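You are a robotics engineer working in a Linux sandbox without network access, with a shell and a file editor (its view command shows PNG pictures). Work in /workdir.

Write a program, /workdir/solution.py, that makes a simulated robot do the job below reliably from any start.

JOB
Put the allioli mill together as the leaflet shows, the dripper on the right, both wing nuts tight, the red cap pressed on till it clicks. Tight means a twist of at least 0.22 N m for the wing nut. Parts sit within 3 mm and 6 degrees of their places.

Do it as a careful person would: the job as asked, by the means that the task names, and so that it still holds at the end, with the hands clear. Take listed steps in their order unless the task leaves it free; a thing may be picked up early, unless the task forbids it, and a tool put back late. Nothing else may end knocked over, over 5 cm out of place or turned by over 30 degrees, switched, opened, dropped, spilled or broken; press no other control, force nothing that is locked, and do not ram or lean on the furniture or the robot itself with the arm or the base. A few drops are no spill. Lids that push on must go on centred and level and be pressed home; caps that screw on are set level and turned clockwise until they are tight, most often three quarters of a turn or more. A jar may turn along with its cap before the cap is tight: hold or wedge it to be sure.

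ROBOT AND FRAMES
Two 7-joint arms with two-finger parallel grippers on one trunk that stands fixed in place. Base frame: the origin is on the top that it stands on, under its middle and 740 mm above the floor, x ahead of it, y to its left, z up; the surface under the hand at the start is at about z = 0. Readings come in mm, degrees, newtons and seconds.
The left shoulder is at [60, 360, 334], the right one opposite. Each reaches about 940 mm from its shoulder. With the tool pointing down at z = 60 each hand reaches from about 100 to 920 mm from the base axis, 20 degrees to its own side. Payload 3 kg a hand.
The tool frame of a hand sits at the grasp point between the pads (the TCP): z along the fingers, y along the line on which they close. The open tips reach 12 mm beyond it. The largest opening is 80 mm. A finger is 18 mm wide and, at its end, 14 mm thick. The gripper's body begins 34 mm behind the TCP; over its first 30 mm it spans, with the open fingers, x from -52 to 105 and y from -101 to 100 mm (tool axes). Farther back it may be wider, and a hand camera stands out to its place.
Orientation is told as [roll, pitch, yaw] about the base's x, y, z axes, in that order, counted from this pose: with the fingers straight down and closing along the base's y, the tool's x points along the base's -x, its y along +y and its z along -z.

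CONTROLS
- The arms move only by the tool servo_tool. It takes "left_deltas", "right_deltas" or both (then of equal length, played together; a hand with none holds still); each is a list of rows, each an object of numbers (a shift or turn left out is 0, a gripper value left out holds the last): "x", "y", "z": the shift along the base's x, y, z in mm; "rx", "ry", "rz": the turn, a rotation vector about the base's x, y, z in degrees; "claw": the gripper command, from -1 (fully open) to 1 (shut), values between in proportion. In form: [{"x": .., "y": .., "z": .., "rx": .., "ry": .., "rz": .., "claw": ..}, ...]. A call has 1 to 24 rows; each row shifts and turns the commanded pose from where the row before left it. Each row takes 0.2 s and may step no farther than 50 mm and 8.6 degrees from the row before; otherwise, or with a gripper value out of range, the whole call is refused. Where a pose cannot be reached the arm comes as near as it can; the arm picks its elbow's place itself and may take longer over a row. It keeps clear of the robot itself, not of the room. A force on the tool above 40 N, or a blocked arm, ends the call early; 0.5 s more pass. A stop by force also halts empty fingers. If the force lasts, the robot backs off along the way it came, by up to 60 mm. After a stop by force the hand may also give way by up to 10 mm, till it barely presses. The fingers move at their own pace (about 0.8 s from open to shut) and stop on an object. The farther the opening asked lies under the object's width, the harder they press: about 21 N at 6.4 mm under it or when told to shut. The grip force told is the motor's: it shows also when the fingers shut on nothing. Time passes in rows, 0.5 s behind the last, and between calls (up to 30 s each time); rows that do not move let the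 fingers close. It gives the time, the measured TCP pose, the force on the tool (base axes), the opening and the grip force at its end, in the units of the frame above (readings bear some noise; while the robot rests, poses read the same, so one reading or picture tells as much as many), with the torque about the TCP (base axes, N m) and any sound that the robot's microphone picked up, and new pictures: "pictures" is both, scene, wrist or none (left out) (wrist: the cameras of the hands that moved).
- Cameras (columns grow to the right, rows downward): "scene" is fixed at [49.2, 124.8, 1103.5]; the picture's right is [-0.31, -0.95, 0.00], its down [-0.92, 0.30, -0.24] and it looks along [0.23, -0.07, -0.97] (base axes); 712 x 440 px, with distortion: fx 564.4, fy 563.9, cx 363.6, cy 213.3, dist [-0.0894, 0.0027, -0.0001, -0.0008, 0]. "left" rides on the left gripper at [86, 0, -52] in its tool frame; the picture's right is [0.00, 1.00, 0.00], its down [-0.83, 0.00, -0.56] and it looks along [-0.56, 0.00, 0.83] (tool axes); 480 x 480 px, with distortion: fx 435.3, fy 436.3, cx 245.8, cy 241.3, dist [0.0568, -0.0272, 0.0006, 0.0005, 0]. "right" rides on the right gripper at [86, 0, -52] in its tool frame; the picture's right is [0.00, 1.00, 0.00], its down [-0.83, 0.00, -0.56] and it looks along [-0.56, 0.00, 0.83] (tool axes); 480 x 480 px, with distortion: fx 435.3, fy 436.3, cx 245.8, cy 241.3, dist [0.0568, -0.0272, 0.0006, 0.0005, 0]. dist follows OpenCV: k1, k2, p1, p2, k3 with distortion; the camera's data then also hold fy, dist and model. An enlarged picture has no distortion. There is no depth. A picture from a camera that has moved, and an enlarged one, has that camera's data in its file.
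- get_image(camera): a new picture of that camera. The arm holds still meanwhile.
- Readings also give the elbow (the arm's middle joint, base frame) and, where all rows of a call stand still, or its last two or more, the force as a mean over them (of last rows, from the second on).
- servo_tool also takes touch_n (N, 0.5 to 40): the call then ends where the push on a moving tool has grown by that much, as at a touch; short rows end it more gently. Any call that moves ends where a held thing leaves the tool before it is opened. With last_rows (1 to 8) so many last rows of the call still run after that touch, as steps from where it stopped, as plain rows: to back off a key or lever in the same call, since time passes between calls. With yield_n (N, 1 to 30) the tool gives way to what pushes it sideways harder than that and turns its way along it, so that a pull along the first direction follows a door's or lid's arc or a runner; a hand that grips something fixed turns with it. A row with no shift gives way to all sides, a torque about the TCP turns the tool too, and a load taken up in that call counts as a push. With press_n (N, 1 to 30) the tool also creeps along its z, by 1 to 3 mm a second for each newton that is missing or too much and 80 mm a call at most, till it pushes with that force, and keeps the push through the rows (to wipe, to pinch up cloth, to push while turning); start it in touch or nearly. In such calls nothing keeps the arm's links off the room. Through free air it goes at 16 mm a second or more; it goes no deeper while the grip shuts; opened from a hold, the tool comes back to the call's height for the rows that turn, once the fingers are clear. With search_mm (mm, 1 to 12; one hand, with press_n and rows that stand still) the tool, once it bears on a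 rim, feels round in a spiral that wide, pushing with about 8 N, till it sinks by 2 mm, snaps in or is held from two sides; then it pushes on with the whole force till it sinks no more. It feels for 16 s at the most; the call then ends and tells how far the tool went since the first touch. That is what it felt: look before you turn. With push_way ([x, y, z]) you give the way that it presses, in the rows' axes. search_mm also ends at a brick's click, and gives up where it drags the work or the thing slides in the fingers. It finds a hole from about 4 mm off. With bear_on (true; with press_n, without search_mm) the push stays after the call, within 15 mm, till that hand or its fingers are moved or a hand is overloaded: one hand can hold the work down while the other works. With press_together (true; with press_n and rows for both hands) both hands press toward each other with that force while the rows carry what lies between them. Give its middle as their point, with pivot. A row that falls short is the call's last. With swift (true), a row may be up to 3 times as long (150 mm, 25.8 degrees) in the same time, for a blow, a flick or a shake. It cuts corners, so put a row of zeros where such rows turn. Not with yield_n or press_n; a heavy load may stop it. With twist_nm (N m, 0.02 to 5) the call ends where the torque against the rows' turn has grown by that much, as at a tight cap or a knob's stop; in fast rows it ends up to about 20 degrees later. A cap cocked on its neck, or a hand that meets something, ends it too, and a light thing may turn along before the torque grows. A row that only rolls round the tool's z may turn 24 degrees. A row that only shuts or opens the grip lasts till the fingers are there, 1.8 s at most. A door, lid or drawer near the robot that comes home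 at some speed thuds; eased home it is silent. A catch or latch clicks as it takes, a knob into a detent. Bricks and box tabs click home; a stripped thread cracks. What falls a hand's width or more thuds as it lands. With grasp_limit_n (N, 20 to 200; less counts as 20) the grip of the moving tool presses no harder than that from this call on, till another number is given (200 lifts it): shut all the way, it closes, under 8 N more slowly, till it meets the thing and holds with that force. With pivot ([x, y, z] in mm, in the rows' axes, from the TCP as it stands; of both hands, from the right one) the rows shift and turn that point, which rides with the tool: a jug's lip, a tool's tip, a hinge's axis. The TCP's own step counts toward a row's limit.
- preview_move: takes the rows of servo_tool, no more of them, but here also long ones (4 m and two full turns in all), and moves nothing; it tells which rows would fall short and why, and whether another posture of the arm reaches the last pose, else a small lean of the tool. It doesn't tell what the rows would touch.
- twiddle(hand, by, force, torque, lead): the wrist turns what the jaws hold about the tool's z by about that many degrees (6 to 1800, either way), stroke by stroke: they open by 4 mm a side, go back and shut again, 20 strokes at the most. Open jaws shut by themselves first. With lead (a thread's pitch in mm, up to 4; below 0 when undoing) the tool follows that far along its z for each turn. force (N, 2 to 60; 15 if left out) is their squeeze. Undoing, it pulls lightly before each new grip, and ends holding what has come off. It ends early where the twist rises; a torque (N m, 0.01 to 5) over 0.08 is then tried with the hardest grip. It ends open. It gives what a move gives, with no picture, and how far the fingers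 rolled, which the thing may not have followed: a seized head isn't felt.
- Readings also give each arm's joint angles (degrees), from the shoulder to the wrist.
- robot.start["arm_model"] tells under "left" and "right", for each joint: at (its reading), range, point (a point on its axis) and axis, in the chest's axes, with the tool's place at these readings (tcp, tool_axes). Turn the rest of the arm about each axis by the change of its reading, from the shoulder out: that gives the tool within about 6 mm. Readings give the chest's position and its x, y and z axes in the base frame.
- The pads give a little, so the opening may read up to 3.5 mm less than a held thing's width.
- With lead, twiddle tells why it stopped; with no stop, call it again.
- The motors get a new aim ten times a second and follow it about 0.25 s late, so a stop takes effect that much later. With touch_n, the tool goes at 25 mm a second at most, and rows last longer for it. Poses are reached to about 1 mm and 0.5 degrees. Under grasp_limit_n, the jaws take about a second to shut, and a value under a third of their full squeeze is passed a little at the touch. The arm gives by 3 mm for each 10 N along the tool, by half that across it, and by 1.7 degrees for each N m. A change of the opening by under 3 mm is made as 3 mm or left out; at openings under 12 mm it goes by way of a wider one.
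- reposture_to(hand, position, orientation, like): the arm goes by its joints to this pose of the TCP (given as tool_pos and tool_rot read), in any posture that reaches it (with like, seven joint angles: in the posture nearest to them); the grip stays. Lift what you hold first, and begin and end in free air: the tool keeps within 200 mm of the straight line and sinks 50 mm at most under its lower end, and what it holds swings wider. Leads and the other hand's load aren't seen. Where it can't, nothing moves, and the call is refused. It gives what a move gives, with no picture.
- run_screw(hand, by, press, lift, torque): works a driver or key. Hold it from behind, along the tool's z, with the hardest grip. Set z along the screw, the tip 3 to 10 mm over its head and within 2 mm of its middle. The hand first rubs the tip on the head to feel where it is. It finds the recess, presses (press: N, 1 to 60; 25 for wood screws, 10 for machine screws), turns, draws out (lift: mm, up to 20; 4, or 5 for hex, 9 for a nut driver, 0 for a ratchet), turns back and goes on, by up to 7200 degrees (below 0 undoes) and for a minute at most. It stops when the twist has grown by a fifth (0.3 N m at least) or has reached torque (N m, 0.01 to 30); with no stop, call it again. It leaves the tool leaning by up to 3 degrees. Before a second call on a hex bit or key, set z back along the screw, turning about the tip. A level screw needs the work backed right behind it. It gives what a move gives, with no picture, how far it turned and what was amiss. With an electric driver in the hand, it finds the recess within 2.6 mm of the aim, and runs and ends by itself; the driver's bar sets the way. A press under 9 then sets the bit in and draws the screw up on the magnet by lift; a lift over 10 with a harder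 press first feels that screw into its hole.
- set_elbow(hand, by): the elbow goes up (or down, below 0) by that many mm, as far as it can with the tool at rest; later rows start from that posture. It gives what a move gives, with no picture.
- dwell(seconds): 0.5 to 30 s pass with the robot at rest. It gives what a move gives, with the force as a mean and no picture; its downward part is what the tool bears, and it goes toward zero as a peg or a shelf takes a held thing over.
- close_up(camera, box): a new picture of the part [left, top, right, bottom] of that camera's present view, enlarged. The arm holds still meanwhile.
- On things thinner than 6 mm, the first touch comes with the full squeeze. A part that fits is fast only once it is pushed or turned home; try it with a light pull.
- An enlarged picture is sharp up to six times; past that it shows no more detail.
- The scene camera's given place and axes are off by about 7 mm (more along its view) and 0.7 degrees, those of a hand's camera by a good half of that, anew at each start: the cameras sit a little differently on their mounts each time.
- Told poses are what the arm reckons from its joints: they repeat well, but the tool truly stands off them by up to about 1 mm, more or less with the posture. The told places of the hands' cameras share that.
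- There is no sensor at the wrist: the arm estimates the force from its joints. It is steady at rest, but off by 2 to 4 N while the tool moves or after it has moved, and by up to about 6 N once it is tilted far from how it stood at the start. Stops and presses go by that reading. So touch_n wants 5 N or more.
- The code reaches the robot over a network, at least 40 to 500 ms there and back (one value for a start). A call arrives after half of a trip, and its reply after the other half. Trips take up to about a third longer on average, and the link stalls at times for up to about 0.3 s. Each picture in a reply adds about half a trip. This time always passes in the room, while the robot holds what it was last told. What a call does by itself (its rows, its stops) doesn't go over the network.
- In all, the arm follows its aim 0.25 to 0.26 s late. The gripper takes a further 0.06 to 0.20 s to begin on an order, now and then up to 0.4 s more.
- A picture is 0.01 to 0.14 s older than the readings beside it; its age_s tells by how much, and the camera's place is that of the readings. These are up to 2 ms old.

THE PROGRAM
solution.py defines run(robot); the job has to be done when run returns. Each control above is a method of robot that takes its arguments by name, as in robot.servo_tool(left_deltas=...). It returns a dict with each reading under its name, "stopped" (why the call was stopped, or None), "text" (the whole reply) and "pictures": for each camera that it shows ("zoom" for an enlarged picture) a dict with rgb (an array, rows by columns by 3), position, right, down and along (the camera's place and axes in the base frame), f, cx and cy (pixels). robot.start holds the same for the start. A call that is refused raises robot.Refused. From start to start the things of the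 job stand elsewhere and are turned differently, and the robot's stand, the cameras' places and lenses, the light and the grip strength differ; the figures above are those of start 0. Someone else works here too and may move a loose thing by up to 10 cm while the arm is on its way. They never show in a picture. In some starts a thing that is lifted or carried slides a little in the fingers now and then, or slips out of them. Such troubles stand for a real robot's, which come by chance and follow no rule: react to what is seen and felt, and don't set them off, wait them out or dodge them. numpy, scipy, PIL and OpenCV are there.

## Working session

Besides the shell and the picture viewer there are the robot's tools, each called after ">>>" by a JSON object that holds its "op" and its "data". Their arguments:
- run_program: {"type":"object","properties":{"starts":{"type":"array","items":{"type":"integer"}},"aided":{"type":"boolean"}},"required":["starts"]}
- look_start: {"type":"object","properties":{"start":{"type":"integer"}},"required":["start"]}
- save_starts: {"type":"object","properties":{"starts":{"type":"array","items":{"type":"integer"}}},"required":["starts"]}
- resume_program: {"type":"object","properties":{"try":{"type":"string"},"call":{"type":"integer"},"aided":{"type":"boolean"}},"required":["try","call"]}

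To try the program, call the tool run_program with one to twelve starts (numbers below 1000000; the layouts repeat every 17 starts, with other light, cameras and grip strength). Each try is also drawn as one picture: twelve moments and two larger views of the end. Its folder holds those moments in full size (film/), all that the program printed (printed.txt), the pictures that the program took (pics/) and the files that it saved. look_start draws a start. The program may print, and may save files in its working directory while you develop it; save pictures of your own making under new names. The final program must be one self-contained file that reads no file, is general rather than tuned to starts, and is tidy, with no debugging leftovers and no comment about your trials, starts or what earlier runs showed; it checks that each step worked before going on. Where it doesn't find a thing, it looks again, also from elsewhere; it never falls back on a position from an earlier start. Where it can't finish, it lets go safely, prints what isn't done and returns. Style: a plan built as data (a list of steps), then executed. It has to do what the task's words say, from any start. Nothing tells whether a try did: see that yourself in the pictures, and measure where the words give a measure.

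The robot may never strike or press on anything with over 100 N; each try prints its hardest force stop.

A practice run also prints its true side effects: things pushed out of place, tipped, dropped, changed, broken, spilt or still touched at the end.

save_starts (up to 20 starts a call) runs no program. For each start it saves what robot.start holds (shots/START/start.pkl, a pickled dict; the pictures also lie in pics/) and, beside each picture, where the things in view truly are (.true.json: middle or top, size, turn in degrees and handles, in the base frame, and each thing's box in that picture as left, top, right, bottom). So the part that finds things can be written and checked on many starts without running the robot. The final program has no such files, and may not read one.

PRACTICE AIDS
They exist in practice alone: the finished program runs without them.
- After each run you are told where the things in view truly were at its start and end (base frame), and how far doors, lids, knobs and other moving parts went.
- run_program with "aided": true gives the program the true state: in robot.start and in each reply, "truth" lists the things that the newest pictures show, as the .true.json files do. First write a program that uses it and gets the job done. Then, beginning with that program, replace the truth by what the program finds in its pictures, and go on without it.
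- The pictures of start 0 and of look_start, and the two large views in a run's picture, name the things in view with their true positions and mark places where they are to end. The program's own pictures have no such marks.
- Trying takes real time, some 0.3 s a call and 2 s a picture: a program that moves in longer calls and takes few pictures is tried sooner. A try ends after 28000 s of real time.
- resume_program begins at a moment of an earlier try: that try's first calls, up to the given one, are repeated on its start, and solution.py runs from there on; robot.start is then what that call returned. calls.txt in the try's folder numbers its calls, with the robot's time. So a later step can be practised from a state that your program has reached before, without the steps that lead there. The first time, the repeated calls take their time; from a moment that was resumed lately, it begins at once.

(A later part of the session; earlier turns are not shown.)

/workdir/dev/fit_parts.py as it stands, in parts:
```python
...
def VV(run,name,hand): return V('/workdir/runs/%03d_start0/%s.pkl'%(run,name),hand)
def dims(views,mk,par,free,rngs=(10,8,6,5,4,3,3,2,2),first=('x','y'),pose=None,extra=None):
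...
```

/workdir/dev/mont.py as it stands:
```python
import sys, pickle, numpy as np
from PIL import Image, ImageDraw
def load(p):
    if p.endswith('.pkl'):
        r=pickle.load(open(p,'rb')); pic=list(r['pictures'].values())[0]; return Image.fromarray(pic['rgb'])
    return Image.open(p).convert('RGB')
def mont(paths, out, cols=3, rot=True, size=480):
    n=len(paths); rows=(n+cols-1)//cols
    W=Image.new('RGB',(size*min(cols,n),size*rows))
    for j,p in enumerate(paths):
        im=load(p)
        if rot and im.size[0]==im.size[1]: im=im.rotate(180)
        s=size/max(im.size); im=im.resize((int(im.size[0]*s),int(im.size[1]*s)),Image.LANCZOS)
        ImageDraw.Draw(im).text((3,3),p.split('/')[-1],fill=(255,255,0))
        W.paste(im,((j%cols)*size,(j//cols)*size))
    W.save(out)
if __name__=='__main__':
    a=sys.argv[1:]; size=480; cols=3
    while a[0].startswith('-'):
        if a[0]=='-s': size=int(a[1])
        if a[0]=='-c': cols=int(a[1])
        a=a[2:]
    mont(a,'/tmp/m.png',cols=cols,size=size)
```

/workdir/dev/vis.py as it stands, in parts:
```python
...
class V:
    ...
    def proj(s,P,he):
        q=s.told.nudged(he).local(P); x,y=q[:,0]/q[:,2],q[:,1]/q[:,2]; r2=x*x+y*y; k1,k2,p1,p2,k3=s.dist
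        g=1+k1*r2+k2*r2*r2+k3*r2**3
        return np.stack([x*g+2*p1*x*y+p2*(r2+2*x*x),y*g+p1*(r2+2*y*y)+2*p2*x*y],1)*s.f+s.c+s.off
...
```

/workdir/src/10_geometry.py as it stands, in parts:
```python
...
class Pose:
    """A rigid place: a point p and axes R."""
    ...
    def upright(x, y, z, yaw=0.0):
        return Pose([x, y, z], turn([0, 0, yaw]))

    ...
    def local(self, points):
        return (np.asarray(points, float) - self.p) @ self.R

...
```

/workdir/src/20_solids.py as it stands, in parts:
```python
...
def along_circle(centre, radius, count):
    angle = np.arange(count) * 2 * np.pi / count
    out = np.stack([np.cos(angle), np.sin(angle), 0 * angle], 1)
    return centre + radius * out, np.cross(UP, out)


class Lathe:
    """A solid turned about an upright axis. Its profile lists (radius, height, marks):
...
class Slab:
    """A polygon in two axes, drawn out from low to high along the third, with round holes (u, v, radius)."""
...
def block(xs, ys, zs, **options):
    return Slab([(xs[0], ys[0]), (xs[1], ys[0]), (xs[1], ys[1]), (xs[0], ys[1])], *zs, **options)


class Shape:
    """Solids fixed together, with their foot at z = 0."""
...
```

```bash
cd /workdir
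python3 dev/mont.py -s 360 -c 4 runs/009_start{18,21}/s_{l0,l1,r0,r2}.pkl runs/009_start23/s_{l0,l2,r0,r1}.pkl
```

```text
(no output)
```

View /tmp/m.png

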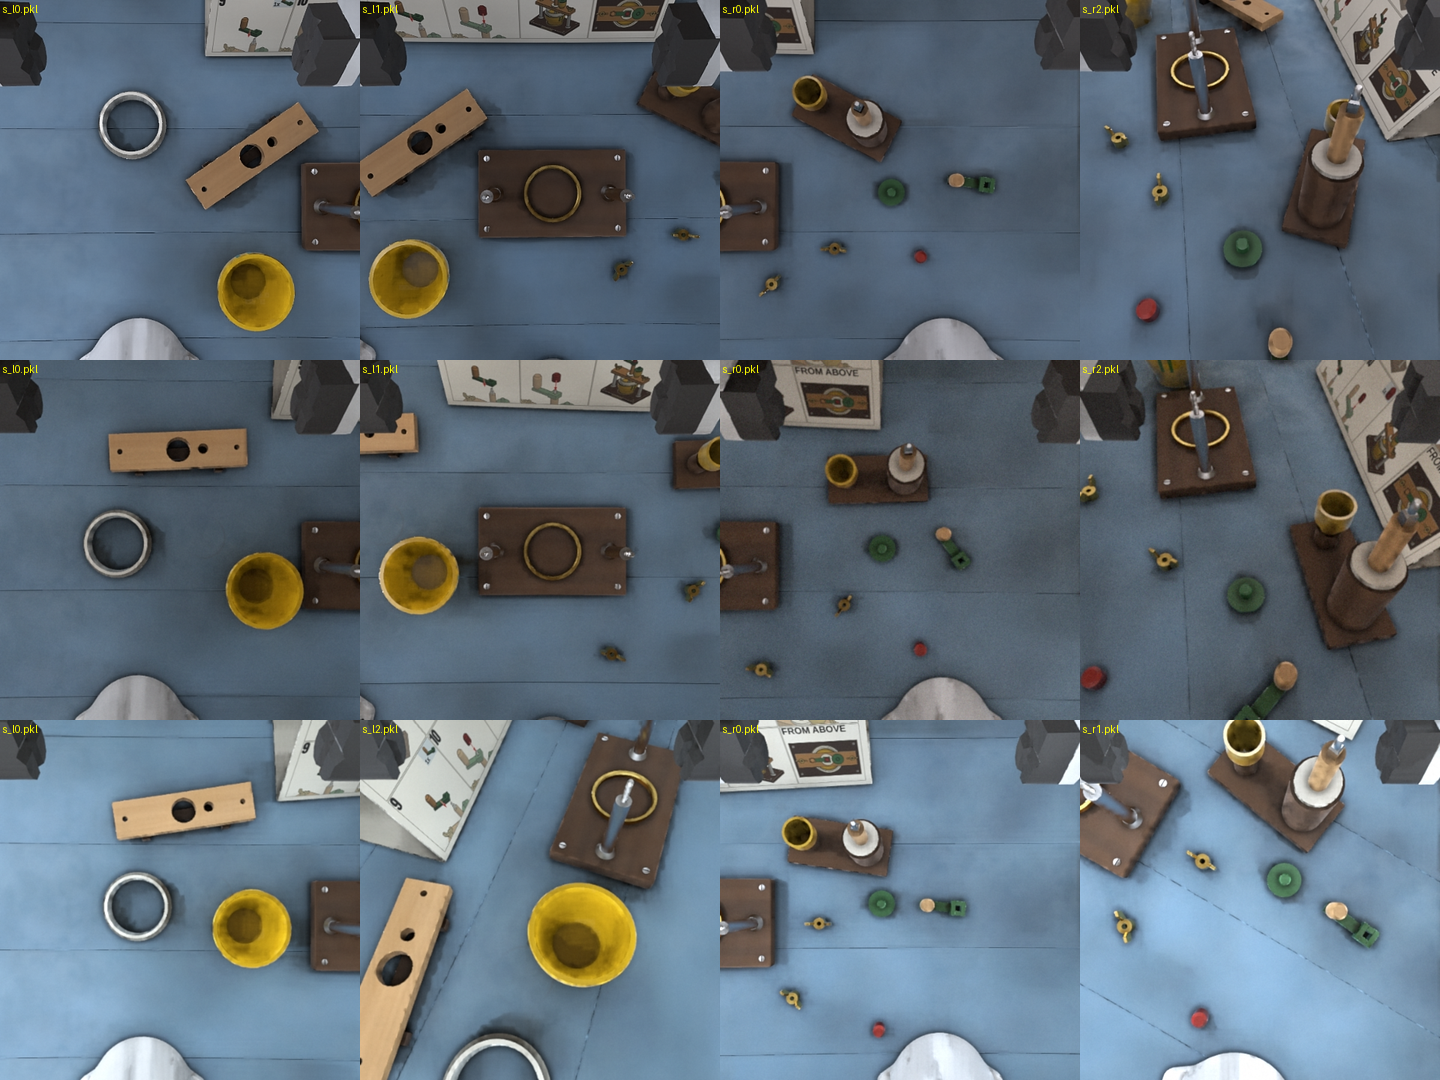

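```bash
cd /workdir && cat > /tmp/t.py <<'EOF'
exec(open('/workdir/dev/vis.py').read())
import glob
from collections import defaultdict
S=defaultdict(list); z6=np.zeros(6)
def circ(r,z,n=24): return along_circle(np.array([0,0,z]),r,n)[0]
PT={'small yellow mortar':circ(48,62),'splash ring':circ(43.6,26),'mill bridge':np.array([[x,y,14] for x in (-70,-50,-30,55,70) for y in (-15,15)]),
'amber oil dripper':circ(18.5,62),'dripper lid':circ(13,10),'beater':circ(16,88),'green crank':np.array([[x,0,6] for x in (-5,0,5,10)]),'wing nut':circ(5.5,12),'red hub cap':circ(3,17),'beater holder':np.array([[x,y,12] for x in (-10,0,-60) for y in (-28,28)]),
'allioli mill leaflet':np.array([[x,-90,10] for x in range(-190,190,20)])}
for f in sorted(glob.glob('/workdir/runs/009_*/s_*.pkl')):
    v=V(f); tr=pickle.load(open(f,'rb'))['truth']
    img=cv2.GaussianBlur(v.rgb.astype(np.float32),(0,0),0.8); px=img.reshape(-1,3)
    tb=px[(px[:,2]>px[:,0]*1.15)&(px[:,2]>px[:,1])]; med=np.median(tb,0); S['tablemed'].append([med[0]/med[1],med[2]/med[1],med[1]])
    hsv=cv2.cvtColor(img*(np.array([.76,1,1.22])/med).astype(np.float32),cv2.COLOR_RGB2HSV)
    S['table']+=list(cv2.cvtColor((tb[::200]*(np.array([.76,1,1.22])/med)).astype(np.float32)[None],cv2.COLOR_RGB2HSV)[0])
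    for th in tr:
        if th['name'] not in PT: continue
        po=Pose.upright(*th['centre'][:2],th['foot_top_z'][0],th['yaw']); P=po(PT[th['name']])
        if (v.told.local(P)[:,2]<50).any(): continue
        uv=v.proj(P,z6)
        if (uv<5).any() or (uv[:,0]>474).any() or (uv[:,1]>360).any(): continue
        if th['name'] not in('mill bridge','beater holder','allioli mill leaflet','dripper lid'):
            best=None
            for du in range(-7,8):
                for dv in range(-7,8):
                    u=np.clip(np.round(uv+[du,dv]).astype(int),0,479); c=hsv[u[:,1],u[:,0]]
                    sc=np.mean((c[:,0]<170)|(c[:,0]>300)|(c[:,1]<.15))+0.02*c[:,2].mean()-0.004*np.hypot(du,dv)
                    if best is None or sc>best[0]: best=(sc,c)
            S[th['name']]+=list(best[1])
        else:
            u=np.round(uv).astype(int); S[th['name']]+=list(hsv[u[:,1],u[:,0]])
for k,a in S.items():
    a=np.array(a,float)
    if k!='tablemed': a[:,0]=np.where(a[:,0]>300,a[:,0]-360,a[:,0])
    print('%-22s'%k,len(a),' | '.join(' '.join('%.2f'%x for x in np.percentile(a[:,i],[1,10,50,90,99])) for i in range(3)))
# leaflet + holder geometry
exec(open('/workdir/dev/fit_parts.py').read())
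def leaf(p): return Shape(Slab([(p['y0'],p['z0']),(p['y0']+p['d'],p['z1']),(p['y0']+p['d']+1,p['z1']),(p['y0']+1,p['z0'])],-210,210,axes=(1,2,0),pitch=8))
p,im=dims([VV(3,'l0','left'),VV(6,'bl0','left'),VV(6,'br3','right'),VV(6,'h3','left'),VV(6,'h0','right'),VV(3,'b0','right'),VV(3,'b1','right'),VV(2,'l0','left')],leaf,dict(x=588,y=101,z=0,yaw=-92,y0=-96,z0=2,d=140,z1=264),['y0','z0','d'],first=('yaw',),rngs=(20,16,12,8,6,4,3))
def holder(p): return Shape(block((-75,75),(-35,35),(0,p['h']),pitch=4),Lathe([(18,p['h'],''),(p['r'],p['h'],'s'),(p['r'],98,'c'),(18,98,'')],at=(40,0)),Lathe([(7,p['h'],''),(p['r2'],p['h'],'s'),(p['r2'],38,'c'),(7,38,'c')],at=(-45,0)))
p,im=dims([VV(3,'b0','right'),VV(3,'b1','right'),VV(8,'dripper_held','right'),VV(7,'beater_held','right')],holder,dict(x=393,y=-109,z=0,yaw=-89,h=12,r=25,r2=13),['h','r','r2'],first=('x','y','yaw'))
EOF
python3 /tmp/t.py
```

```text
tablemed               54 0.76 0.79 0.83 0.84 0.87 | 1.12 1.14 1.17 1.22 1.24 | 79.35 87.06 101.24 129.98 166.15
table                  43694 205.57 207.52 208.68 209.71 210.88 | 0.27 0.35 0.38 0.40 0.41 | 0.58 0.97 1.22 1.41 1.54
small yellow mortar    480 46.11 47.17 49.10 58.62 150.59 | 0.08 0.24 0.75 0.85 0.93 | 0.55 1.02 1.47 1.71 1.96
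splash ring            216 84.46 174.77 190.60 202.22 214.11 | 0.03 0.05 0.07 0.11 0.14 | 0.60 0.99 1.63 1.91 2.08
mill bridge            110 32.54 33.14 35.22 36.98 37.93 | 0.33 0.34 0.36 0.38 0.40 | 1.20 1.30 1.42 1.55 1.69
amber oil dripper      288 29.55 41.62 48.64 93.73 201.27 | 0.05 0.10 0.41 0.71 0.90 | 0.36 0.62 1.10 1.47 1.72
dripper lid            720 132.56 135.39 140.21 147.72 163.57 | 0.30 0.33 0.38 0.42 0.45 | 0.50 0.58 0.72 0.84 0.99
beater                 312 32.70 35.45 159.22 190.66 209.32 | 0.02 0.03 0.05 0.34 0.39 | 0.66 1.01 1.37 1.54 1.64
green crank            92 70.82 127.11 136.49 143.90 145.60 | 0.21 0.24 0.34 0.41 0.46 | 0.33 0.45 0.65 0.78 0.90
wing nut               1512 39.95 43.76 49.63 76.06 179.48 | 0.07 0.15 0.42 0.55 0.70 | 0.25 0.52 0.84 1.40 1.73
red hub cap            648 -43.94 -4.16 0.63 3.30 5.37 | 0.19 0.41 0.55 0.67 0.75 | 0.79 0.92 1.06 1.14 1.19
beater holder          84 21.78 23.03 25.73 142.08 179.43 | 0.03 0.05 0.31 0.35 0.84 | 0.30 0.53 0.60 1.25 1.51
l0 0.28/1.00 bl0 0.09/1.00 br3 0.23/0.86 h3 0.14/0.86 h0 0.47/0.77 b0 0.64/0.83 b1 0.44/0.88 l0 0.15/1.00
yaw=-92.04(0.02), y0=-96.40(0.06), z0=5.44(0.10), d=151.85(0.20)
b0 0.46/0.80 b1 0.28/0.80 dripper_held 0.27/0.90 beater_held 0.27/0.80
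x=393.62(0.02), y=-108.21(0.02), yaw=-89.25(0.03), h=11.18(0.11), r=24.88(0.02), r2=14.05(0.04)
```

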